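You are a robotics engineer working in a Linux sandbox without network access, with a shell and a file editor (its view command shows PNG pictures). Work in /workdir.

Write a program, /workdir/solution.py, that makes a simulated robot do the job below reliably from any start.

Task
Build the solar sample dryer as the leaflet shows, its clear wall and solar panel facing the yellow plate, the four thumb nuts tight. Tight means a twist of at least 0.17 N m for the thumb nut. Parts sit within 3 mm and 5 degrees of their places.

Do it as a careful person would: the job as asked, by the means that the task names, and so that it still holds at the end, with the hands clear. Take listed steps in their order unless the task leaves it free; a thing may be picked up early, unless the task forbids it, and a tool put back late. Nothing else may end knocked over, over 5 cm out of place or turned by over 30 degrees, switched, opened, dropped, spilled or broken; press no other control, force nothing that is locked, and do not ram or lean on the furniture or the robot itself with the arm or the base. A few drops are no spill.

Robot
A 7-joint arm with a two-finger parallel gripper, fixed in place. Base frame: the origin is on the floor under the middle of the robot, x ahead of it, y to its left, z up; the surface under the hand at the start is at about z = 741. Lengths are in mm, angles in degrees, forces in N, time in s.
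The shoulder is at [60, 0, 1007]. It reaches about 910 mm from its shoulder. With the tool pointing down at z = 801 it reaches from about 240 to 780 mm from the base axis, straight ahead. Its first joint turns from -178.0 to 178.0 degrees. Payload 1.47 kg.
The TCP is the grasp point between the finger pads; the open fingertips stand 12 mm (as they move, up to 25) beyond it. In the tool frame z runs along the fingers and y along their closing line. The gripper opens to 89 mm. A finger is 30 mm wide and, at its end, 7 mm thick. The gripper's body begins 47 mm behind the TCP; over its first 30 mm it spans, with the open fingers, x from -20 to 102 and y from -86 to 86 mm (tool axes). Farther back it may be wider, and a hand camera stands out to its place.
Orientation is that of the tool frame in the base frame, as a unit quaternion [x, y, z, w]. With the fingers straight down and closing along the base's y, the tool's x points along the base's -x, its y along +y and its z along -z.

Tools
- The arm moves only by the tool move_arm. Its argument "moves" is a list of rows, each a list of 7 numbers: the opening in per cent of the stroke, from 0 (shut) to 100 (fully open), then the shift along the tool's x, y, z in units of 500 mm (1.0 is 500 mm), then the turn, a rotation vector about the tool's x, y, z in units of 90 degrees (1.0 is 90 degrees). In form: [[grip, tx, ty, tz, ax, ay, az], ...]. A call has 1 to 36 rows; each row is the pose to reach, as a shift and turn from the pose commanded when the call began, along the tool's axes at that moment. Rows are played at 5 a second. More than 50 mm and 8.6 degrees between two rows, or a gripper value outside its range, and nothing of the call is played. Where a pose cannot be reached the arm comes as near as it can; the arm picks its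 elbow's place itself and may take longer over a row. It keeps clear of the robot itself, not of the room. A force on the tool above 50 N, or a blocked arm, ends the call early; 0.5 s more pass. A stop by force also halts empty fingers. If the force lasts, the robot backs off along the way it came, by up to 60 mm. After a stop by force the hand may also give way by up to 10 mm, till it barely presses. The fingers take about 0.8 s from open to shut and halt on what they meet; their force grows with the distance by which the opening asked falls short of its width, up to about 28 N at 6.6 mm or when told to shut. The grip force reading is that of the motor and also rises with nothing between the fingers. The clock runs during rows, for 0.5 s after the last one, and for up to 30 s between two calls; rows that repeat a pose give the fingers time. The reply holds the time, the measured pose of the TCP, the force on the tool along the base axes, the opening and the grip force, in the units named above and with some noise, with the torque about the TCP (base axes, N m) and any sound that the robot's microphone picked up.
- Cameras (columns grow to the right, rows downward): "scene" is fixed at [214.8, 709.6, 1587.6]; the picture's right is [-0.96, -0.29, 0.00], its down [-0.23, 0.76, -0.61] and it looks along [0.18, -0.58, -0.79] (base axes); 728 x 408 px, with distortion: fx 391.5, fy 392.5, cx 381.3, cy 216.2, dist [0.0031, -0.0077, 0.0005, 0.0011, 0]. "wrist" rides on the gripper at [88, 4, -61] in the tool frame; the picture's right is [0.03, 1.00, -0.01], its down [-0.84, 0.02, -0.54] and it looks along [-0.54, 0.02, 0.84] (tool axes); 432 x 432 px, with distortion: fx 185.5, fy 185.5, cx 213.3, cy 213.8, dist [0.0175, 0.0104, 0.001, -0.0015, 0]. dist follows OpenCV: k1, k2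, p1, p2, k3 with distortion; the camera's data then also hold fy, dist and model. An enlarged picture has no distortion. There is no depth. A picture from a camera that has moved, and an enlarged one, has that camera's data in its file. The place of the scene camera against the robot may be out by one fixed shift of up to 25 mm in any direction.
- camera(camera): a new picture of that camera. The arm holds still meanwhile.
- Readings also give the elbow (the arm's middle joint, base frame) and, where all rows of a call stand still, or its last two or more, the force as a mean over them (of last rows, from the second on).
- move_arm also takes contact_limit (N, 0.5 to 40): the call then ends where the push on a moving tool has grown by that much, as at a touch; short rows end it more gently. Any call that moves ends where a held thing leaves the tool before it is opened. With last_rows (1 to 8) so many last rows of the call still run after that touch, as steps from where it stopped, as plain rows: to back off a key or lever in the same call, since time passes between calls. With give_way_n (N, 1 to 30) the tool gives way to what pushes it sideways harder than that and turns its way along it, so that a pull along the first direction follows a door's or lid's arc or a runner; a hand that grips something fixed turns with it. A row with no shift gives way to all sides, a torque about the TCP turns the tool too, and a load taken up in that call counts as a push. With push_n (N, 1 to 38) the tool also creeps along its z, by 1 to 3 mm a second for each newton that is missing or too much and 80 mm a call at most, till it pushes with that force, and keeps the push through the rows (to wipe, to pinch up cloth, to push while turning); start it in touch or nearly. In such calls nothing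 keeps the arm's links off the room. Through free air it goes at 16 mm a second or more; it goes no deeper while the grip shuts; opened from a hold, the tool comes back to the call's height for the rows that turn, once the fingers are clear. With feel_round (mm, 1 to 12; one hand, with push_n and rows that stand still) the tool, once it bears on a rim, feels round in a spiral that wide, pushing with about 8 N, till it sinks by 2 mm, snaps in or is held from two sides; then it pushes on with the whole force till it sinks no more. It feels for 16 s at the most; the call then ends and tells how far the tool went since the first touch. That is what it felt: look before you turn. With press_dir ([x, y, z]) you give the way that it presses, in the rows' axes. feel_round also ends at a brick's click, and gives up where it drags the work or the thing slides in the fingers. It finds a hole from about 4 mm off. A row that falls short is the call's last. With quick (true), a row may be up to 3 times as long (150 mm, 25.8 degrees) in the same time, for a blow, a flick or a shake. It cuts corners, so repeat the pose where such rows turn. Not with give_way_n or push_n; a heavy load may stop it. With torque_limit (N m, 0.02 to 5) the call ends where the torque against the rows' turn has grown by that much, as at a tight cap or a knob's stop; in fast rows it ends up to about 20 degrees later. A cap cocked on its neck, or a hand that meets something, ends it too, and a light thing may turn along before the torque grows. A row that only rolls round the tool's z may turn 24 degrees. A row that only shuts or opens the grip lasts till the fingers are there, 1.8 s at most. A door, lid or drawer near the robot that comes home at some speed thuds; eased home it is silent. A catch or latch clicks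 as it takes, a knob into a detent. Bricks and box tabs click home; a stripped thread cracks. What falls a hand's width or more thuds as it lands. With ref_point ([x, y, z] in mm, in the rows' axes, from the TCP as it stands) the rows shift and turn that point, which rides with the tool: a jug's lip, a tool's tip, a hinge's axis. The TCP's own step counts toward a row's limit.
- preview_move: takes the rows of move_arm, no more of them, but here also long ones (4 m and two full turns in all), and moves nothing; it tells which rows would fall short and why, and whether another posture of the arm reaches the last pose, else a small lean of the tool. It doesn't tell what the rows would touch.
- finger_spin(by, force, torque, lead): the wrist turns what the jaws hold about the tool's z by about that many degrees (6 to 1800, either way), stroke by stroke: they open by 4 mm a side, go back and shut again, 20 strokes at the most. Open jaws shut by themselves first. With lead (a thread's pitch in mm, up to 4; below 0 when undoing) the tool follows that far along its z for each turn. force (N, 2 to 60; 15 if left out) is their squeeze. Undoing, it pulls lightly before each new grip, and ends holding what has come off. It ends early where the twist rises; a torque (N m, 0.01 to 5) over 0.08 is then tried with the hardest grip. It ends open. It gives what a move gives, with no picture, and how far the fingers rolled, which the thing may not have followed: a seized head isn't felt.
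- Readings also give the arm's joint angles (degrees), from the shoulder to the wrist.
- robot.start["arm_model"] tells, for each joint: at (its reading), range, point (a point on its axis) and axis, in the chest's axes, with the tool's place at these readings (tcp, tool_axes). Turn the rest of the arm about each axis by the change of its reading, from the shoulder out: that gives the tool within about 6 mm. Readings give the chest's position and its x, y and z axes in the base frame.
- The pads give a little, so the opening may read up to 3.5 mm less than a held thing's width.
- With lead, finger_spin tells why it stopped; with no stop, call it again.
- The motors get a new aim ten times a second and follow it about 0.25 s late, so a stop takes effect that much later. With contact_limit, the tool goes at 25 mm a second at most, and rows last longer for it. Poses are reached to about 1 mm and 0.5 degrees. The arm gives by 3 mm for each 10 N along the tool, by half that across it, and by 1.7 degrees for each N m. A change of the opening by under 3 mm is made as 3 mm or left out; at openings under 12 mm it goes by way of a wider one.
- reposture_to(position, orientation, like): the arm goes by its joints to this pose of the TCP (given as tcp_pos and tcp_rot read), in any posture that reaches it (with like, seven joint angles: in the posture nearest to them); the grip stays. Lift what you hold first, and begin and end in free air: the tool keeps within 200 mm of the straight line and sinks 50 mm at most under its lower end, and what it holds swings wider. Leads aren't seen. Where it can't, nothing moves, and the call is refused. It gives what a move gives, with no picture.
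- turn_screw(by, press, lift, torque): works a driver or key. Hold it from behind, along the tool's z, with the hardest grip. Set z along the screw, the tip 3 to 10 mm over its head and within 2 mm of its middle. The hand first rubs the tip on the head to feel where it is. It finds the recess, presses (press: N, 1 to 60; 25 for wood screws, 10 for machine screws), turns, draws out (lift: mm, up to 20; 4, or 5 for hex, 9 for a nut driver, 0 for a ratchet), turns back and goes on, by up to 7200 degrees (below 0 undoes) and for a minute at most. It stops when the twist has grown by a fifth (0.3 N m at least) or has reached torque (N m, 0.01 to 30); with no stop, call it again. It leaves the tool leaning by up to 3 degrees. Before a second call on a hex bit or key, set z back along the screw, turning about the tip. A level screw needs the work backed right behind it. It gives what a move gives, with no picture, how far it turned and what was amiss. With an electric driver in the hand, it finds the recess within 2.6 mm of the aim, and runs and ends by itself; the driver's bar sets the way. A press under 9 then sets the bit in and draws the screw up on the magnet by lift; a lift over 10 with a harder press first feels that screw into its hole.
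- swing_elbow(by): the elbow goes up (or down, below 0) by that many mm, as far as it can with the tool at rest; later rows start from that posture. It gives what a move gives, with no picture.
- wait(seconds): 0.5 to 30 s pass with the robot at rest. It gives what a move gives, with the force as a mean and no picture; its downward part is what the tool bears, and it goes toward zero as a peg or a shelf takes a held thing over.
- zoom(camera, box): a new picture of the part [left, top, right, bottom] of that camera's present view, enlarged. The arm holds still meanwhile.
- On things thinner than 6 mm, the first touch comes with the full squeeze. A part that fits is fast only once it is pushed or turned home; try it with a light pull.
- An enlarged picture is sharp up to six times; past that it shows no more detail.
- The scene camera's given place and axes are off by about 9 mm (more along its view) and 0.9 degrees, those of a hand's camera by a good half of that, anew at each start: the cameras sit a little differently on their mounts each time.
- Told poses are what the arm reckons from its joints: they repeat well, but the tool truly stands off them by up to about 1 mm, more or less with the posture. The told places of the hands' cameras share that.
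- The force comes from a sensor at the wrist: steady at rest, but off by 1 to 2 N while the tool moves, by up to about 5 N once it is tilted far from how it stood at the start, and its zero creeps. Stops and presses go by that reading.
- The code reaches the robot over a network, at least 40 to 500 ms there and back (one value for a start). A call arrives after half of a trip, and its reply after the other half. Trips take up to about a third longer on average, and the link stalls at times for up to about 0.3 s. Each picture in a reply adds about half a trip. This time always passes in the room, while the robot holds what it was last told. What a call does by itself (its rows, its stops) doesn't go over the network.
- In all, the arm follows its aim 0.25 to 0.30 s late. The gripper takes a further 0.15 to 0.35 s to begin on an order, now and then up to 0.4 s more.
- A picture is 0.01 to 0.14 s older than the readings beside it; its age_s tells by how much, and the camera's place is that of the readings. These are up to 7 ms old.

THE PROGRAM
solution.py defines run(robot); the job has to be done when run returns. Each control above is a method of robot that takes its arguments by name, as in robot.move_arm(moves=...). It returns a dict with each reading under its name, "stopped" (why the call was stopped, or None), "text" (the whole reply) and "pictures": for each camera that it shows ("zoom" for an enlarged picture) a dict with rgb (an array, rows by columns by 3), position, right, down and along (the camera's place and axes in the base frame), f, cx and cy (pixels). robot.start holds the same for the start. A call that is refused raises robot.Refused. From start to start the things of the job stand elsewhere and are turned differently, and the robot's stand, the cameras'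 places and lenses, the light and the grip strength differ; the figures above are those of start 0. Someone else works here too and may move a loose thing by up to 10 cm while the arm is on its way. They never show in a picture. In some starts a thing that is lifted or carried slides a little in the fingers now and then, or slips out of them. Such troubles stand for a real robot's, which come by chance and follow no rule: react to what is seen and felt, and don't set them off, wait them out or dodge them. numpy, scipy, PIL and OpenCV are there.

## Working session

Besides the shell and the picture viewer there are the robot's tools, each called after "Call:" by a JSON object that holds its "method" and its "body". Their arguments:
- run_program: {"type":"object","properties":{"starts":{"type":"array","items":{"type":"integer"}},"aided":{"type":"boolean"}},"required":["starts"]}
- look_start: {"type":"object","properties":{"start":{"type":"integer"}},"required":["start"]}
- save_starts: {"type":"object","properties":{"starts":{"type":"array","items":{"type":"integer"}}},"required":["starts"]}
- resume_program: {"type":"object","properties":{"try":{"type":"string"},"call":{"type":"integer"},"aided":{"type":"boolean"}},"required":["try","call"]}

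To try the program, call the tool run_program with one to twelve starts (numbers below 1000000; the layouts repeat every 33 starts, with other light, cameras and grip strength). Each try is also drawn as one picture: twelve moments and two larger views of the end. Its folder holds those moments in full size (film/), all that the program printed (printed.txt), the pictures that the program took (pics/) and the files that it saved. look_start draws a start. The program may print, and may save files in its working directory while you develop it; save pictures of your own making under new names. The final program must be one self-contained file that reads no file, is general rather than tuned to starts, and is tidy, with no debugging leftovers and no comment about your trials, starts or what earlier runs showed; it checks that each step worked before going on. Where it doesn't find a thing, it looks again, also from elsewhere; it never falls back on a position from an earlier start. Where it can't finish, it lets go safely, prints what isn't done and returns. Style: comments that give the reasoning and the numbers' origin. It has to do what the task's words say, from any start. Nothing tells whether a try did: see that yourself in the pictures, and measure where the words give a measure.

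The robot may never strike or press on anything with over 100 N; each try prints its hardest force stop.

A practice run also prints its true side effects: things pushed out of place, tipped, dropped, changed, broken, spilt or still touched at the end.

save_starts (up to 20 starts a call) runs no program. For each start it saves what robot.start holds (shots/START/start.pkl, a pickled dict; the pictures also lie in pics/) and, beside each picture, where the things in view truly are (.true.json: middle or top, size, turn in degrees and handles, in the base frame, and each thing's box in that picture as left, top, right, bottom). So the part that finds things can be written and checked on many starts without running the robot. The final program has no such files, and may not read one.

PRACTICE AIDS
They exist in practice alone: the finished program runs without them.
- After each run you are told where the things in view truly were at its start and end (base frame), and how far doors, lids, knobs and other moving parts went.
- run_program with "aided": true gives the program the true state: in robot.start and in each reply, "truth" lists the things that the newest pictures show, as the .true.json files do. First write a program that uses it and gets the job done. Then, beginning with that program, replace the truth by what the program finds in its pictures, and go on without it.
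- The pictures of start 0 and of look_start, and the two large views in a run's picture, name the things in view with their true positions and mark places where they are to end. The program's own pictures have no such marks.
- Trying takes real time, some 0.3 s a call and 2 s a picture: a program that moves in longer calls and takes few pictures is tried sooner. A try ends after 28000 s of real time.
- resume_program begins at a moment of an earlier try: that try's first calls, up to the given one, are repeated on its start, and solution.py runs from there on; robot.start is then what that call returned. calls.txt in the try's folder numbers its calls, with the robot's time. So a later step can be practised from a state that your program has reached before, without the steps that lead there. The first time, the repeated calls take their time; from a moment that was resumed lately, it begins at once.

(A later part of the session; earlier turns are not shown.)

```bash
cd /workdir && cat src/a_base.py src/b_shape.py src/c_models.py
```

```text
"""Builds the solar sample dryer."""
import copy
import itertools
from collections import namedtuple
from contextlib import suppress
from functools import cached_property

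import cv2
import numpy as np
from scipy.optimize import least_squares
from scipy.spatial.transform import Rotation

UP = np.array([0.0, 0.0, 1.0])


# ---------------------------------------------------------------------------------------------
# Poses: 4 x 4 matrices, lengths in mm, angles in degrees
# ---------------------------------------------------------------------------------------------

def shift(x=0.0, y=0.0, z=0.0):
    pose = np.eye(4)
    pose[:3, 3] = x, y, z
    return pose


def turn(x=0.0, y=0.0, z=0.0):
    """The pose that turns by this rotation vector."""
    pose = np.eye(4)
    pose[:3, :3] = cv2.Rodrigues(np.radians([float(x), float(y), float(z)]))[0]
    return pose


def inv(pose):
    out = np.eye(4)
    out[:3, :3] = pose[:3, :3].T
    out[:3, 3] = -pose[:3, :3].T @ pose[:3, 3]
    return out


def apply(pose, points):
    return np.asarray(points, float) @ pose[:3, :3].T + pose[:3, 3]


def to_twist(pose):
    """Shift and rotation vector of a pose, as six numbers."""
    return np.r_[pose[:3, 3], Rotation.from_matrix(pose[:3, :3]).as_rotvec(degrees=True)]


def from_twist(six):
    return shift(*six[:3]) @ turn(*six[3:6])


def from_twists(shifts, turns):
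    """Many poses at once."""
    poses = np.tile(np.eye(4), (len(turns), 1, 1))
    poses[:, :3, 3] = shifts
    if len(turns):
        poses[:, :3, :3] = Rotation.from_rotvec(turns, degrees=True).as_matrix()
    return poses


def gap(a, b):
    """Distance and angle between two poses."""
    six = to_twist(inv(a) @ b)
    return np.linalg.norm(six[:3]), np.linalg.norm(six[3:])


def raised(pose, height):
    return shift(z=height) @ pose


def scaled(pose, scale):
    return shift(*pose[:3, 3] * (scale - 1)) @ pose


def unit(v):
    v = np.asarray(v, float)
    return v / (np.linalg.norm(v, axis=-1, keepdims=True) + 1e-12)


def heading(v):
    return np.degrees(np.arctan2(v[1], v[0]))


def dot(a, b):
    return (a * b).sum(-1)


def angle_between(a, b):
    return np.degrees(np.arccos(np.clip(dot(unit(a), unit(b)), -1, 1)))


def turn_onto(a, b):
    """The least turn that takes direction a to direction b."""
    axis = np.cross(a, b)
    if np.linalg.norm(axis) < 1e-9:
        axis = np.cross(a, np.eye(3)[np.abs(a).argmin()])
    return turn(*unit(axis) * angle_between(a, b))


def about(point, motion):
    """The motion, with that point as its pivot."""
    return shift(*point) @ motion @ shift(*-np.asarray(point, float))


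def wrap(angle, period=360.0):
    return (angle + period / 2) % period - period / 2


def pointing_down(point, yaw, lean=0.0):
    """A tool pose with the camera on the side `yaw`; `lean` swings the fingers to that side."""
    return shift(*point) @ turn(z=yaw) @ turn(x=180) @ turn(y=lean)


class Trouble(Exception):
    """A step did not work out. `where` is a place that is worth a fresh look."""

    def __init__(self, what, where=None):
        super().__init__(what)
        self.where = where


class Hopeless(Exception):
    """The job can't be finished."""


# ---------------------------------------------------------------------------------------------
# Solids made of boxes and upright cylinders
# ---------------------------------------------------------------------------------------------

CORNERS = np.array(list(itertools.product((-1.0, 1.0), repeat=3)))
QUARTERS = [(1, 1), (-1, 1), (-1, -1), (1, -1)]


def box(x, y, z, frame=np.eye(4)):
    """A box as (pose, half sizes). A side is a (from, to) pair, or a length about the origin."""
    ends = np.array([sorted(s) if np.ndim(s) else (-s / 2, s / 2) for s in (x, y, z)], float)
    return frame @ shift(*ends.mean(1)), (ends[:, 1] - ends[:, 0]) / 2


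def square_tube(outer, inner, z, frame=np.eye(4)):
    rims = [(s * inner / 2, s * outer / 2) for s in (-1, 1)]
    return [box(r, outer, z, frame) for r in rims] + [box(inner, r, z, frame) for r in rims]


def outline(width, depth, frame):
    """The four sides of a rectangle, each as a pair of points."""
    corners = apply(frame, [(a * width / 2, b * depth / 2, 0) for a, b in QUARTERS])
    return list(zip(corners, np.roll(corners, 1, 0)))


def placed(pose, boxes):
    return [(pose @ frame, half) for frame, half in boxes]


def in_boxes(points, boxes):
    """The points in the axes of each box (box, point, axis), and the boxes' half sizes."""
    frames = np.array([frame for frame, _ in boxes])
    local = (np.atleast_2d(points)[None] - frames[:, None, :3, 3]) @ frames[:, :3, :3]
    return local, np.array([half for _, half in boxes])[:, None]


def box_distances(points, boxes):
    """The distance (box, point) of each point from each box; below zero inside."""
    local, half = in_boxes(points, boxes)
    beyond = np.abs(local) - half
    return np.linalg.norm(np.maximum(beyond, 0), axis=2) + np.minimum(beyond.max(2), 0)


def distances(points, boxes):
    return box_distances(points, boxes).min(0) if boxes else np.full(len(points), np.inf)


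def boxes_near(point, radius, boxes):
    if not boxes:
        return []
    return [b for b, d in zip(boxes, box_distances(point, boxes)[:, 0]) if d < radius]


def hidden(points, eye, boxes):
    """Which points have a box between them and the eye."""
    if not boxes or not len(points):
        return np.zeros(len(points), bool)
    start, half = in_boxes(points, boxes)
    way = in_boxes(eye, boxes)[0] - start + 1e-9
    # Boxes are shrunk a hair so that they don't hide their own edges.
    a, b = (0.03 - half - start) / way, (half - 0.03 - start) / way
    enter, leave = np.minimum(a, b).max(2), np.maximum(a, b).min(2)
    return ((enter < leave) & (leave > 0) & (enter < 1)).any(0)


def skin(boxes, spacing):
    """Points that cover the faces of the boxes, and their middles."""
    points = [[frame[:3, 3] for frame, _ in boxes]]
    for frame, half in boxes:
        ticks = [np.linspace(-1, 1, int(np.ceil(2 * h / spacing)) + 1) for h in half]
        grid = np.stack(np.meshgrid(*ticks), -1).reshape(-1, 3)
        points.append(apply(frame, grid[np.abs(grid).max(1) == 1] * half))
    return np.concatenate(points)


def line_samples(a, b, spacing):
    """Rows of point and direction along a line, keeping off its ends."""
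    a, b = np.asarray(a, float), np.asarray(b, float)
    count = max(6, int(np.linalg.norm(b - a) / spacing + 1.37))  # short edges tell where a part ends
    along = (np.arange(count)[:, None] + 0.5) / count
    return np.c_[a + along * (b - a), np.tile(unit(b - a), (count, 1))]


def circle_samples(x, y, z, radius, spacing):
    count = 4 * max(3, int(1.6 * radius / spacing + 0.37))
    a = (np.arange(count) + 0.5) * 2 * np.pi / count
    c, s = np.cos(a), np.sin(a)
    return np.c_[x + radius * c, y + radius * s, z + 0 * a, -s, c, 0 * a]


class Shape:
    """A solid and the edges that it shows.

    cylinders: (x, y, radius, bottom, top). circles (x, y, z, radius) and lines (pairs of points)
    are the rims of holes and printed marks. filling: boxes that are solid but show no edges.
    """

    def __init__(self, scale, spacing, boxes=(), cylinders=(), circles=(), lines=(), filling=()):
        circles = [*circles, *[(x, y, z, r) for x, y, r, *ends in cylinders for z in ends]]
        runs = [line_samples(a, b, spacing) for a, b in lines] + self.box_edges(list(boxes), spacing)
        self.edges = np.concatenate(runs + [circle_samples(*c, spacing) for c in circles])
        self.edges[:, :3] *= scale
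        self.spacing = spacing
        self.cylinders = np.reshape(cylinders, (-1, 5)) * scale
        # The stretches that a line finder may pick up; it sees a round rim as short chords.
        sides = [(1.5 * run[0, :3] - 0.5 * run[1, :3], 1.5 * run[-1, :3] - 0.5 * run[-2, :3])
                 for run in runs[len(lines):] if len(run) > 2]
        sides += [[(x + 0.97 * r, y + 0.45 * r * s, z) for s in (-1, 1)] for x, y, z, r in circles if r > 10]
        self.sides = np.array(sides) * scale
        # A fan of inscribed boxes stands in for a cylinder as an obstacle.
        cores = [box(1.84 * r, 0.76 * r, ends, shift(x, y) @ turn(z=a))
                 for x, y, r, *ends in cylinders for a in (0, 45, 90, 135)]
        self.boxes = [(scaled(frame, scale), half * scale) for frame, half in [*boxes, *cores, *filling]]
        self.skin = skin(self.boxes, 14)
        self.measure()

    def measure(self):
        self.middle, self.size = (self.skin.min(0) + self.skin.max(0)) / 2, np.ptp(self.skin, axis=0)
        self.radius = np.linalg.norm(self.skin - self.middle, axis=1).max()

    def joined(self, other, pose):
        """This shape with another one standing upright on it at that pose."""
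        both = copy.copy(self)
        edges = np.c_[apply(pose, other.edges[:, :3]), other.edges[:, 3:] @ pose[:3, :3].T]
        x, y, z = pose[:3, 3]
        both.edges = np.r_[self.edges, edges]
        both.sides = np.r_[self.sides, apply(pose, other.sides)]
        both.cylinders = np.r_[self.cylinders, other.cylinders + [x, y, 0, z, z]]
        both.boxes = self.boxes + placed(pose, other.boxes)
        both.skin = np.r_[self.skin, apply(pose, other.skin)]
        both.measure()
        return both

    @staticmethod
    def box_edges(boxes, spacing):
        """Edges of the union: round a true edge, one or three of the four quarters are solid."""
        edges = []
        for (frame, half), axis, (a, b) in itertools.product(boxes, range(3), QUARTERS):
            along, u, v = np.roll(np.eye(3), -axis, 0)
            ends = apply(frame, [(a * u + b * v + s * along) * half for s in (-1, 1)])
            rows = line_samples(*ends, spacing)
            solid = sum(distances(rows[:, :3] + frame[:3, :3] @ (c * u + d * v) * 0.1, boxes) < 0
                        for c, d in QUARTERS)
            edges.append(rows[solid % 2 == 1])
        return edges

    def edges_from(self, eye):
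        """The edges that show from a point in the shape's own axes."""
        edges = [self.edges]
        for x, y, radius, bottom, top in self.cylinders:
            way = eye[:2] - (x, y)
            if np.hypot(*way) > 2 * radius:
                spread = np.arccos(radius / np.hypot(*way))
                for a in np.radians(heading(way)) + np.array([-spread, spread]):
                    side = x + radius * np.cos(a), y + radius * np.sin(a)
                    edges.append(line_samples((*side, bottom), (*side, top), 2 * self.spacing))
        edges = np.concatenate(edges)
        return edges[~hidden(edges[:, :3], eye, self.boxes)]


# ---------------------------------------------------------------------------------------------
# The kit. Sizes are measured from enlarged pictures, for a base 210 mm long; all parts share one
# scale, which is measured on the base. A part's origin is the middle of its foot. The base's
# yellow plate, and the low edge of the solar panel, are on the side of -y.
# ---------------------------------------------------------------------------------------------

RODS = [(85 * a, 65 * b) for a, b in QUARTERS]
POCKET_FLOOR, DECK, EAVES, ROOF_TOP, ROD_TOP = 17, 22, 112, 118, 129  # heights over the bench
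WALL_HEIGHT, LONG_WALL, SHORT_WALL = 88, 153.6, 113.6
SCREEN_HEIGHT, HANDLE_TOP = 38, 34
MAST_Y, MAST_LENGTH = 60, 75  # the mast's socket lies behind the roof's middle
PANEL_BORE = 19.5  # depth of the socket under the panel
PANEL_FACE = shift(z=33) @ turn(x=20) @ shift(z=3)
RACK_SLOTS = [(-54, 120), (-18, 120), (18, 160), (54, 160)]  # place and length
RACK_FLOOR, RACK_TOP = 4, 20
HOLDER_FLOOR, PEG_TOP, PEG_Y = 6, 32, 90  # the holder's origin lies under the mast's place

# Large things come first: once they are known, their edges can't be taken for small ones.
KIT = {"base": 1, "leaflet": 1, "rack": 1, "roof": 1, "screen": 2, "black wall": 1, "clear wall": 1,
       "louvred wall": 2, "holder": 1, "panel": 1, "post": 4, "fan": 1, "nut": 4, "mast": 1}


def make_shapes(scale):
    sides = (-1, 1)
    cell_x, cell_y = 102.4 / 6, 49.0 / 2
    cells = [PANEL_FACE @ shift((i - 2.5) * cell_x, j * cell_y / 2) for i in range(6) for j in sides]
    return {
        "base": Shape(
            scale, 3, [box(209.6, 169.6, (0, DECK)), box(100.3, (-85.4, -79.7), (2, DECK + 0.4))],
            cylinders=[(x, y, 3, DECK, 119) for x, y in RODS],
            circles=[(x, y, ROD_TOP, 2.1) for x, y in RODS],
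            lines=[line for x, y in RODS for line in outline(25.4, 25.4, shift(x, y, DECK))]),
        "post": Shape(
            scale, 2, [box((2.45 * a, 11.93 * a), (2.45 * b, 11.93 * b), (0, 95)) for a, b in QUARTERS],
            circles=[(0, 0, z, 4.6) for z in (0, 95)], filling=[box(13, 13, (0, 95))]),
        "black wall": Shape(scale, 2, [box(LONG_WALL, 3.9, (0, WALL_HEIGHT))]),
        "clear wall": Shape(scale, 2, [box(LONG_WALL, 3.9, (0, WALL_HEIGHT))]),
        "louvred wall": Shape(scale, 2, [box(SHORT_WALL, 3.9, (0, WALL_HEIGHT))]),
        "screen": Shape(
            scale, 3, [box((73 * s, 80.9 * s), 101.8, (0, SCREEN_HEIGHT)) for s in sides]
            + [box(146, (45.1 * s, 50.9 * s), (0, 15.5)) for s in sides]
            + [box(39.6, 11.8, (3, HANDLE_TOP)), box(146, 90.2, (0, 3))]),
        "roof": Shape(
            scale, 3, [box(203.8, 163.8, (0, 6))] + square_tube(52.2, 46, (6, 20))
            + square_tube(20.9, 13, (6, 26), shift(y=MAST_Y)),
            circles=[(x, y, 6, 3.6) for x, y in RODS], lines=outline(36, 36, shift(z=6))),
        "nut": Shape(scale, 1.5, cylinders=[(0, 0, 12.2, 3, 14), (0, 0, 7.3, 0, 3)],
                     circles=[(0, 0, 14, 3.7), (0, 0, 0, 5)]),
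        "fan": Shape(scale, 2, [box(43.8, 43.8, (0, 28))], circles=[(0, 0, z, 19) for z in (0, 28)],
                     lines=[line for a in (0, 90) for line in outline(38, 3.5, turn(z=a))[1::2]]),
        "mast": Shape(
            scale, 2, [box(12, 12, (1.3, MAST_LENGTH - 1.3))], filling=[box(9.8, 9.8, (0, MAST_LENGTH))],
            lines=[line for z in (0, MAST_LENGTH) for line in outline(9.9, 9.9, shift(z=z))]),
        "panel": Shape(
            scale, 3, [box(109.9, 55.9, (-6, 0), PANEL_FACE), box(19, 19, (0, 30))],
            lines=[line for cell in cells for line in outline(cell_x - 0.6, cell_y - 0.6, cell)]),
        "rod": Shape(scale, 0.6, cylinders=[(0, 0, 2.7, -9, -1.5)], circles=[(0, 0, 0, 2.1)]),  # its tip
        "rack": Shape(scale, 4, [box(180, 140, (0, RACK_TOP))],
                      lines=[line for y, length in RACK_SLOTS
                             for line in outline(length, 6, shift(0, y, RACK_TOP))]),
        "leaflet": Shape(scale, 8, [box(420, (6, 306), (-0.5, 0), turn(x=60))],
                         filling=[box(416, (40, 304), (-60, -1), turn(x=60)), box(200, (10, 160), (0, 2))]),
        "holder": Shape(scale, 3, [box(49.6, (-20, 129), (0, HOLDER_FLOOR)),
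                                   *square_tube(28, 13.5, (HOLDER_FLOOR, 23)),
                                   box(11.7, 11.7, (HOLDER_FLOOR, PEG_TOP), shift(y=PEG_Y))]),
    }


def symmetries(name, shape):
    """The turns that leave a thing looking the same."""
    ways = {"post": 4, "fan": 4, "mast": 4, "nut": 12, "screen": 2, "wall": 2}
    kind = name.split()[-1]
    flips = (0, 180) if kind in ("post", "mast", "wall") else (0,)
    return [about(shape.middle, turn(x=flip)) @ turn(z=yaw)
            for flip in flips for yaw in np.arange(0, 360, 360 / ways.get(kind, 1))]


def lying(shape, up):
    """The pose in which a shape touches a level floor with that direction of its own upward."""
    pose = turn_onto(up, UP)
    return raised(pose, -apply(pose, shape.skin)[:, 2].min())


def rests(name, shape):
    """The poses in which a thing lies still on a level floor, the usual one first."""
    kind, side = name.split()[-1], (0, 1, 0)
    ups = {"wall": [side], "post": [side], "mast": [side],
           "screen": [side, -UP], "nut": [side, -UP], "fan": [side, -UP],
           "panel": [(0, -0.92, 0.39), (0, 0.8, 0.6), -PANEL_FACE[:3, 2],  # the faces of its convex hull
                     (0.41, 0, 0.91), (-0.41, 0, 0.91), (0.57, -0.28, 0.77), (-0.57, -0.28, 0.77)]}
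    return [shift()] * (kind != "wall") + [lying(shape, up) for up in ups.get(kind, [])]


# ---------------------------------------------------------------------------------------------
# The robot's own geometry, from its data sheet and its arm model
# ---------------------------------------------------------------------------------------------

SHOULDER = np.array([60.0, 0.0, 1007.0])
UPPER_ARM, UPPER_CRANK = 297.7, 10.16  # length, and angle to the axis of joint 3
FOREARM, FORE_CRANK = 351.2, 12.75  # length, and angle to the axis of joint 5
WRIST_ASIDE, WRIST_BEHIND = 76.0, 247.0  # from the TCP to where joints 5 and 6 cross
STROKE = 89.0
ROUGH_BENCH = 741.0  # good to about 10 mm; only aims the first pictures


def fingertip(opening):
    """How far the tips stand beyond the TCP (measured by touch): the fingers swing on arcs."""
    return np.interp(opening, [0, 27, 40, 54, 72, 89], [25.4, 25.4, 24.5, 22.7, 18.8, 12.9])


def hand_boxes(opening, camera):
    """The hand in the tool's axes, the pads' four boxes first. camera: its pose on the tool."""
    tip, inner = fingertip(opening), opening / 2
    fingers = [(30, (inner, inner + 7), (tip - 38, tip - 2.5)),
               (25, (inner, inner + 7), (tip - 5, tip)),  # the corners are rounded
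               (20, (inner + 2, inner + 13), (tip - 45, tip - 22)),
               (24, (inner, inner + 22), (tip - 66, tip - 42)),
               (20, (10, inner + 43), (-92, tip - 62))]
    boxes = [box(x, (s * y[0], s * y[1]), z) for x, y, z in fingers for s in (-1, 1)]
    return boxes + [box(42, 104, (-80, -47)), box(76, 108, (-150, -80)), box(84, 84, (-250, -150)),
                    box((-66, -30), 50, (-140, -80)),  # the cable box on the back of the hand
                    box(30, 30, (-32, -1), camera), box((30, 95), 16, (-140, -85))]


def posture(poses):
    """Joint angles that reach a pose, or many, with the elbow straight up; and the wrist's place."""
    x, y, z, tcp = np.moveaxis(poses[..., :3, :], -1, 0)
    fore = unit((tcp - SHOULDER) * [1, 1, 0])
    for _ in range(7):  # the wrist's place and the forearm's direction depend on each other
        aside = unit(fore - z * dot(fore, z)[..., None])
        wrist = tcp - SHOULDER - WRIST_BEHIND * z - WRIST_ASIDE * aside
        d = np.clip(np.linalg.norm(wrist, axis=-1), 100, UPPER_ARM + FOREARM - 0.01)
        bend = np.degrees(np.arccos((d * d - UPPER_ARM**2 - FOREARM**2) / (2 * UPPER_ARM * FOREARM)))
        lift = np.degrees(np.arccos((UPPER_ARM**2 + d * d - FOREARM**2) / (2 * UPPER_ARM * d)))
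        j2, j4 = angle_between(wrist, UP) - lift - UPPER_CRANK, bend + UPPER_CRANK + FORE_CRANK
        out, slope = unit(wrist * [1, 1, 0]), np.radians(j2 + j4)[..., None]
        fore = unit(0.5 * fore + out * np.sin(slope) + UP * np.cos(slope))
    hinge, side = unit(np.cross(fore, z)), np.cross(UP, out)
    j5 = heading([dot(side, hinge), dot(np.cross(side, hinge), fore)])
    j7 = heading([dot(aside, x), -dot(aside, y)])
    return np.array([heading(wrist.T).T, j2, 0 * j2, j4, j5, angle_between(fore, z), j7]), SHOULDER + wrist


def strain(poses):
    """Zero for a comfortable pose, one at the edge of what the arm can do, more beyond it."""
    (_, j2, _, j4, j5, j6, j7), wrist = posture(poses)
    span = np.linalg.norm(wrist - SHOULDER, axis=-1)
    return np.max([0 * span, (span - 590) / 55, (j4 - 160) / 17, (abs(j7) - 125) / 45,
                   (abs(j5) - 70) / 50, (22 - j6) / 14,
                   (-45 - j2) / 25], 0)  # leaning far back, the elbow nears the camera's pole


def to_polar(pose):
    """Bearing and distance from joint 1, height, the tool's tilt (two numbers) and its roll.

    A straight line in these numbers goes round the robot and never through the roll's end stop.
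    """
    offset = pose[:3, 3] - SHOULDER
    local = turn(x=180) @ turn(z=-heading(offset)) @ pose
    tilt = unit(np.cross(UP, local[:3, 2])) * angle_between(UP, local[:3, 2])
    roll = heading((turn(*-tilt) @ local)[:3, 0])
    return np.array([heading(offset), np.hypot(*offset[:2]), pose[2, 3], *tilt[:2], roll])


def from_polar(six):
    bearing, distance, height, tilt_x, tilt_y, roll = six
    return pointing_down(at_bearing(bearing, distance, height), bearing) @ turn(tilt_x, tilt_y) @ turn(z=roll)


def at_bearing(bearing, distance, height):
    return apply(shift(*SHOULDER[:2]) @ turn(z=bearing), [distance, 0, height])


def bearing_of(point):
    return heading(point - SHOULDER), np.hypot(*(point - SHOULDER)[:2])
```

```bash
cd /workdir && cat src/d_view.py src/e_arm.py
```

```text
# ---------------------------------------------------------------------------------------------
# Pictures, and fitting a shape's edges to them
# ---------------------------------------------------------------------------------------------

def camera_pose(picture):
    pose = shift(*picture["position"])
    axes = np.column_stack([picture["right"], picture["down"], picture["along"]])
    pose[:3, :3] = Rotation.from_matrix(axes).as_matrix()
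    return pose


def sample(image, pixels):
    """Interpolated values at an (n, m, 2) array of pixels; zero outside the picture."""
    return cv2.remap(image, pixels.astype(np.float32), None, cv2.INTER_LINEAR)


def slopes(tones, blur):
    smooth = cv2.GaussianBlur(tones, (0, 0), blur)
    return cv2.Scharr(smooth, -1, 1, 0, scale=1 / 32), cv2.Scharr(smooth, -1, 0, 1, scale=1 / 32)


def edge_code(tones, blur, floor):
    """Per pixel, cosine and sine of twice the slope's direction, fading out on weak slopes.

    Doubling the angle drops the sign of the contrast, which the light decides. Dividing by the
    neighbourhood's energy thins strong edges and quietens wood grain.
    """
    gx, gy = slopes(tones, blur)
    xx, yy, xy = (gx * gx).sum(2), (gy * gy).sum(2), (gx * gy).sum(2)
    energy = 0.7 * (xx + yy) + 0.6 * cv2.GaussianBlur(xx + yy, (0, 0), 2.5 * blur) + floor**2
    return np.dstack([(xx - yy) / energy, 2 * xy / energy])


def doubled(normals):
    c, s = normals[..., 0], normals[..., 1]
    return np.stack([c * c - s * s, 2 * c * s], -1)


class View:
    """An enlarged, so undistorted, picture. `robot` are the robot's boxes when it was taken."""

    def __init__(self, picture, correction, robot, doubt):
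        self.rgb = picture["rgb"]
        self.pose = camera_pose(picture) @ correction
        self.f, self.centre = picture["f"], np.array([picture["cx"], picture["cy"]]) - 0.5
        self.size = np.array(self.rgb.shape[1::-1])
        self.robot = robot
        self.doubt = doubt  # how far off the camera's place may be, mm
        # On a log scale an edge is as strong in the shade as in the sun.
        self.tones = np.log(self.rgb.astype(np.float32) + 40)
        self.gx, self.gy = slopes(self.tones, 0.9)
        self.grain = float(np.percentile(np.sqrt((self.gx**2 + self.gy**2).sum(2)), 35))
        self.free = np.pad(np.ones(self.size[::-1] - 8, np.float32), 4)  # where edges count

    @property
    def eye(self):
        return self.pose[:3, 3]

    @cached_property
    def fine_code(self):
        return edge_code(self.tones, 1.0, 2.2 * self.grain)

    @cached_property
    def coarse_code(self):
        return edge_code(self.tones, 1.6, 1.5 * self.grain)

    @cached_property
    def strokes(self):
        """The picture's straight edges, each as the two rays through its ends."""
        red, green, _ = cv2.split(self.tones)
        layers = (125 * (self.tones.mean(2) - np.log(40)),
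                  cv2.GaussianBlur(128 + 400 * (red - green - np.median(red - green)), (0, 0), 1))
        finder = cv2.createLineSegmentDetector(quant=1.2)
        found = [finder.detect(np.clip(layer, 0, 255).astype(np.uint8))[0] for layer in layers]
        ends = np.concatenate([np.zeros((0, 2, 2))] + [f.reshape(-1, 2, 2) for f in found if f is not None])
        ends = ends[np.linalg.norm(ends[:, 0] - ends[:, 1], axis=1) > 5]
        return unit(np.insert((ends - self.centre) / self.f, 2, 1, axis=2)) @ self.pose[:3, :3].T

    def match(self, points, directions, code):
        """How well edges (sets of points and directions in the camera's axes) lie on those of the
        picture, and the weight of each: its length as seen, or nothing where edges don't count."""
        pixels = self.pixels(points)
        seen = directions[..., :2] - points[..., :2] * (directions[..., 2:] / np.maximum(points[..., 2:], 1))
        length = np.hypot(seen[..., 0], seen[..., 1]) + 1e-6
        match = -sample(code, pixels) * doubled(seen / length[..., None])
        return match[..., 0] + match[..., 1], length * sample(self.free, pixels)

    def without(self, shape, pose, others):
        """This view, with the edges of that shape no longer counting."""
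        _, pixels, normals = self.edges(shape, pose, others)
        view = copy.copy(self)
        view.free = self.free.copy()
        runs = normals[:, ::-1] * [0.5, -0.5] * shape.spacing * self.pixels_per_mm(apply(pose, shape.middle))
        cv2.polylines(view.free, np.rint(np.stack([pixels - runs, pixels + runs], 1)).astype(np.int32), False, 0, 2)
        return view

    def pixels(self, local):
        return self.centre + self.f * local[..., :2] / np.maximum(local[..., 2:], 1)

    def project(self, points):
        return self.pixels(apply(inv(self.pose), points))

    def shows(self, points, boxes=()):
        pixels = self.project(points)
        inside = np.all((pixels > 3) & (pixels < self.size - 4), axis=1)
        inside[inside] = ~hidden(points[inside], self.eye, [*self.robot, *boxes])
        return inside

    def colours(self, points, boxes=()):
        """The colours of those of the points that show."""
        columns, rows = np.rint(self.project(points[self.shows(points, boxes)])).astype(int).T
        return self.rgb[rows, columns].astype(float)

    def edges(self, shape, pose, others):
        """The shape's edge points that show (in its own axes), their pixels and pixel normals."""
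        edges = shape.edges_from(apply(np.linalg.inv(pose), self.eye))
        edges = edges[self.shows(apply(pose, edges[:, :3]), others)]
        pixels = self.project(apply(pose, edges[:, :3]))
        ahead = self.project(apply(pose, edges[:, :3] + 0.1 * edges[:, 3:]))
        return edges[:, :3], pixels, unit(ahead - pixels)[:, ::-1] * [1, -1]

    def nearest_edges(self, pixels, normals, reach):
        """For each pixel, how far along its normal the likeliest edge lies, and how clear it is."""
        steps = np.arange(-np.ceil(reach) - 0.5, np.ceil(reach) + 1, 0.5)
        track = pixels[:, None] + steps[:, None] * normals[:, None]
        gx, gy = (cv2.remap(g, track.astype(np.float32), None, cv2.INTER_CUBIC)
                  for g in (self.gx, self.gy))
        nx, ny = normals[:, None, :1], normals[:, None, 1:]
        across, along = ((gx * nx + gy * ny)**2).sum(2), ((gx * ny - gy * nx)**2).sum(2)
        # A faint ripple beside a strong edge is the camera's sharpening.
        rival = cv2.dilate(across, np.ones((1, 13)))
        clear = (across / (across + 6 * along + 0.03 * rival + (2.5 * self.grain)**2))[:, 1:-1]
        before, here, after = across[:, :-2], across[:, 1:-1], across[:, 2:]
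        clear = clear * ((here > before) & (here >= after) & (clear > 0.3))
        best = (clear * np.exp(-1.5 * (steps[1:-1] / reach)**2)).argmax(1)
        rows = np.arange(len(pixels))
        a, b, c = (np.sqrt(v[rows, best]) for v in (before, here, after))
        between = np.clip((a - c) / (2 * (a - 2 * b + c) - 1e-12), -1, 1)
        return steps[1:-1][best] + 0.5 * between, clear[rows, best]

    def pixels_per_mm(self, point):
        return self.f / max(apply(inv(self.pose), point)[2], 20)


def fit_edges(shape, views, place, spread, others, reaches=(1.5, 1.0, 0.6, 0.4)):
    """Finds the numbers x for which the shape at place(x, view) lies on the pictures' edges.

    spread: how far each number is expected to be from zero. reaches: how far (mm) each round
    looks for edges. Each camera may also shift by its doubt. Returns x and the share of the
    expected edges that were found.
    """
    count = len(spread)
    spread = np.r_[spread, np.repeat([view.doubt for view in views], 3)]
    x, share = np.zeros(len(spread)), 0.0  # in units of the spread

    def pose_in(x, k):
        x = x * spread
        return shift(*x[count + 3 * k:count + 3 * k + 3]) @ place(x[:count], views[k])

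    for reach in reaches:
        found = []
        for k, view in enumerate(views):
            pose = pose_in(x, k)
            points, pixels, normals = view.edges(shape, pose, others)
            if len(points) < 8:
                continue
            scale = view.pixels_per_mm(apply(pose, points.mean(0)))
            window = max(1.5, reach * scale)
            offset, clear = view.nearest_edges(pixels, normals, window)
            slope = np.zeros((len(points), len(x)))
            for i in [*range(count), *range(count + 3 * k, count + 3 * k + 3)]:
                nudged = view.project(apply(pose_in(x + 0.01 * np.eye(len(x))[i], k), points))
                slope[:, i] = ((nudged - pixels) * normals).sum(1) / 0.01
            # Errors of neighbouring points go together, so each counts as a rather rough reading.
            noise = np.hypot(0.8, 0.3 * scale)
            found.append(np.c_[offset, clear, np.tile([window, noise], (len(points), 1)), slope])
        if not found:
            break
        found = np.concatenate(found)
        (offset, clear, window, noise), slope = found[:, :4].T, found[:, 4:]
        step = np.zeros(len(x))
        for tolerance in (2.0, 1.0, 0.5, 0.35):
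            miss = (offset - slope @ step) / window
            weight = clear / (1 + (miss / tolerance)**2)**2 / noise**2
            step = np.linalg.solve(slope.T * weight @ slope + np.eye(len(x)),
                                   slope.T @ (weight * offset) - x)
        x += step
        share = float(np.mean(clear * (np.abs(offset - slope @ step) < 0.8 * window)))
    return (x * spread)[:count], share


Agreement = namedtuple("Agreement", "match sights sureness evidence")


def agreement(shape, pose, views, others):
    """How well the shape's edges lie on those of the pictures (0 is chance, about 0.7 a clear
    sight), how much of the shape shows, counted in whole sights, the two in one number, and how
    much edge the shape explains."""
    total, weight, sights = np.zeros(3), np.full(3, 1e-6), 0.0
    for view in views:
        edges = shape.edges_from(apply(inv(pose), view.eye))
        shown = view.shows(apply(pose, edges[:, :3]), others)
        if shown.any():
            seen, edges = inv(view.pose) @ pose, edges[None, shown]
            match, length = view.match(apply(seen, edges[..., :3]), edges[..., 3:] @ seen[:3, :3].T, view.fine_code)
            axis = np.abs(edges[0, :, 3:]).argmax(1)
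            total += np.bincount(axis, (match * length)[0], 3)
            weight += np.bincount(axis, length[0], 3)
            sights += np.count_nonzero(length) / len(shown)
    # The three axes count nearly alike; else any long line would pass for a long part.
    match = np.average(total / weight, weights=weight / (weight + 20 * sights + 1))
    return Agreement(match, sights, match * sights / (sights + 0.3), total.sum() - 0.25 * weight.sum())


def best_of(shape, views, poses, nominal, others, coarseness):
    """The pose, of many near the nominal one, whose edges best match the pictures."""
    poses, total = np.asarray(poses, np.float32), np.zeros(len(poses))
    for view in views:
        points, _, normals = view.edges(shape, nominal, others)
        if len(points) < 8:
            continue
        every = len(points) // 160 + 1
        blur = max(0.9, 0.4 * coarseness * view.pixels_per_mm(apply(nominal, points.mean(0))))
        code = edge_code(view.tones, blur, 2.2 * view.grain / blur)
        seen = inv(view.pose).astype(np.float32) @ poses
        local = points[::every].astype(np.float32) @ seen[:, :3, :3].transpose(0, 2, 1)
        match = sample(code, view.pixels(local + seen[:, None, :3, 3])) * doubled(normals[::every])
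        total += every * match.sum((1, 2))
    return poses[total.argmax()].astype(float) if total.max() > 0 else nominal


def variations(pose, frame, *ticks):
    """The pose moved by every combination of six lists of shifts and turns in that frame."""
    twists = np.array(list(itertools.product(*ticks)), float)
    return frame @ from_twists(twists[:, :3], twists[:, 3:]) @ (inv(frame) @ pose)


def ticks(limit, step):
    count = int(round(limit / step))
    return np.arange(-count, count + 1) * step


# ---------------------------------------------------------------------------------------------
# Moving the arm and taking pictures
# ---------------------------------------------------------------------------------------------

ROW_UNITS = np.array([500, 500, 500, 90, 90, 90])


def straight(start, goal, step=40.0):
    """Poses along a straight line, a row apart, without the start."""
    six = to_twist(inv(start) @ goal)
    count = int(max(np.linalg.norm(six[:3]) / step, np.linalg.norm(six[3:]) / 7.5)) + 1
    return [start @ from_twist(six * k / count) for k in range(1, count + 1)]


def round_robot(start, goal):
    """Poses along a way that sweeps round the robot, a row apart, without the start."""
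    a, b = to_polar(start), to_polar(goal)
    probes = [from_polar(a + (b - a) * k / 8) for k in range(9)]
    count = int(8 * np.max(np.array([gap(p, q) for p, q in zip(probes, probes[1:])]) / [42, 7])) + 1
    return [from_polar(a + (b - a) * k / count) for k in range(1, count + 1)]


def eased(pose, height):
    """The pose lifted to that height, and drawn in or out as far as the arm's reach demands."""
    if height <= pose[2, 3]:
        return pose
    outward = unit((pose[:3, 3] - SHOULDER) * [1, 1, 0])
    shifts = np.outer(sorted(ticks(240, 3), key=abs), outward) + (height - pose[2, 3]) * UP
    poses = from_twists(shifts, 0 * shifts) @ pose
    return poses[(strain(poses) < max(1.0, strain(pose) + 0.02)).argmax()]


def withdrawn(pose, distance):
    """A tool pose moved upward in the plane of its pads, so that they slide along a part."""
    closing = pose[:3, 1]
    return shift(*distance * unit(UP - closing * closing[2])) @ pose


def sidestep(pose, distance):
    """A tool pose moved along its closing line, to the side where the arm reaches more easily."""
    easy = at_bearing(bearing_of(pose[:3, 3])[0], 520, pose[2, 3])
    return shift(*distance * np.sign(dot(pose[:3, 1], easy - pose[:3, 3])) * unit(pose[:3, 1] * [1, 1, 0])) @ pose


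def circling(radius):
    """Points once round a circle, and its middle."""
    return [(radius * np.cos(a), radius * np.sin(a)) for a in np.radians(range(0, 361, 45))] + [(0, 0)]


class Arm:
    """Rows count from the commanded pose, which no reading gives, so it is tracked as `aim`."""

    def __init__(self, robot):
        self.robot = robot
        self.note(robot.start)
        self.aim, self.opening = self.pose, STROKE

    def note(self, reply):
        self.reply = reply
        self.pose = shift(*reply["tcp_pos"])
        self.pose[:3, :3] = Rotation.from_quat(reply["tcp_rot"]).as_matrix()
        self.joints, self.elbow = np.array(reply["joint angles"]), np.array(reply["elbow"])
        self.force = np.array(reply.get("mean force") or reply["contact_force"])
        self.torque, self.width = np.array(reply["ft_torque"]), reply["gripper_width"]
        return reply

    def play(self, poses, **options):
        """Plays poses as rows, and tells whether the hand got to the last one."""
        if "quick" not in options:
            poses = [p for a, b in zip([self.aim] + poses, poses) for p in straight(a, b, 48)]
        for first in range(0, len(poses), 20):  # keeps a call's turn well under half a turn
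            part = poses[first:first + 20]
            rows = [[100 * self.opening / STROKE, *to_twist(inv(self.aim) @ p) / ROW_UNITS] for p in part]
            reply = self.note(self.robot.move_arm(moves=np.array(rows).tolist(), **options))
            if reply["stopped"] or max(np.divide(gap(part[-1], self.pose), (8, 3))) > 1:
                if "as much as was asked" not in (reply["stopped"] or ""): log("stopped", reply["stopped"], np.round(gap(part[-1], self.pose), 1), self.force, "" if reply["stopped"] else reply["text"])  #DBG
                # The command is left as far along the rows as the hand got.
                way = [p for a, b in zip([self.aim] + part, part) if gap(a, self.pose)[0] < 60
                       for p in [a] + straight(a, b, 0.3)]
                self.aim = min(way, key=lambda p: sum(gap(p, self.pose)), default=self.pose)
                if sum(gap(self.aim, self.pose)) > 3:
                    self.aim = self.pose
                return False
            self.aim = part[-1]
        return True

    def line(self, goal, step=40.0, **options):
        return self.play(straight(self.aim, goal, step), **options)

    def rest(self, rows=2):
        self.play([self.aim] * rows)

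    def set_opening(self, opening):
        self.opening = float(np.clip(opening, 0, STROKE))
        self.rest(3)

    def reposture(self, goal):
        """Goes to the pose with the elbow up, the posture that posture() reckons with."""
        self.note(self.robot.reposture_to(
            position=goal[:3, 3].tolist(), like=posture(goal)[0].tolist(),
            orientation=Rotation.from_matrix(goal[:3, :3]).as_quat().tolist()))
        self.aim = goal if gap(goal, self.pose)[0] < 2 else self.pose

    def link_boxes(self):
        """Generous boxes round the links, to tell what they hide from the scene camera."""
        flange = apply(self.pose, [0, 0, -WRIST_BEHIND])
        boxes = []
        for a, b in ((SHOULDER - 300 * UP, SHOULDER), (SHOULDER, self.elbow), (self.elbow, flange)):
            frame = shift(*a) @ turn(*unit(np.cross(UP, b - a)) * angle_between(UP, b - a))
            boxes.append(box(130, 130, (-60, np.linalg.norm(b - a) + 50), frame))
        return boxes


class Cameras:
    def __init__(self, robot, arm):
        self.robot, self.arm = robot, arm
        self.lenses = robot.start["pictures"]
        self.mounts = [inv(arm.pose) @ camera_pose(self.lenses["wrist"])]
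        self.mount = self.mounts[0]
        self.correction = {"wrist": np.eye(4), "scene": np.eye(4)}

    def hand(self, opening):
        return hand_boxes(opening, self.mount @ self.correction["wrist"])

    def view(self, camera, points, margin=0.0):
        """An enlarged picture that holds the points, and `margin` mm round them, as far as it can."""
        lens, arm = self.lenses[camera], self.arm
        pose = arm.pose @ self.mount if camera == "wrist" else camera_pose(lens)
        local = apply(inv(pose @ self.correction[camera]), np.atleast_2d(points))
        depth, size = np.maximum(local[:, 2:], 20), np.array(lens["rgb"].shape[1::-1])
        low = np.clip([lens["cx"], lens["cy"]] + lens["f"] * ((local[:, :2] - margin) / depth).min(0), 0, size)
        high = np.clip([lens["cx"], lens["cy"]] + lens["f"] * ((local[:, :2] + margin) / depth).max(0), 0, size)
        half = size / 2 * np.clip(((high - low) / size).max(), 1 / 6, 0.99)  # sharp up to six times
        middle = np.clip((low + high) / 2, half + 0.1, size - half - 0.1)
        reply = self.robot.zoom(camera=camera, box=np.r_[middle - half, middle + half].tolist())
        note_truth(reply)  #DBG
        picture, tool = reply["pictures"]["zoom"], arm.pose
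        if camera == "wrist":
            # The camera's pose is told with more digits than the tool's; rounding averages out.
            self.mounts.append(inv(arm.pose) @ camera_pose(picture))
            first = self.mounts[0]
            self.mount = first @ from_twist(np.mean([to_twist(inv(first) @ m) for m in self.mounts[:40]], 0))
            tool = arm.pose = camera_pose(picture) @ inv(self.mount)
        robot = placed(tool, self.hand(arm.width)) + (arm.link_boxes() if camera == "scene" else [])
        # The scene camera sees the hand's true place, which is up to a millimetre off the told one.
        return View(picture, self.correction[camera], robot, 0.15 if camera == "wrist" else 0.7)
```

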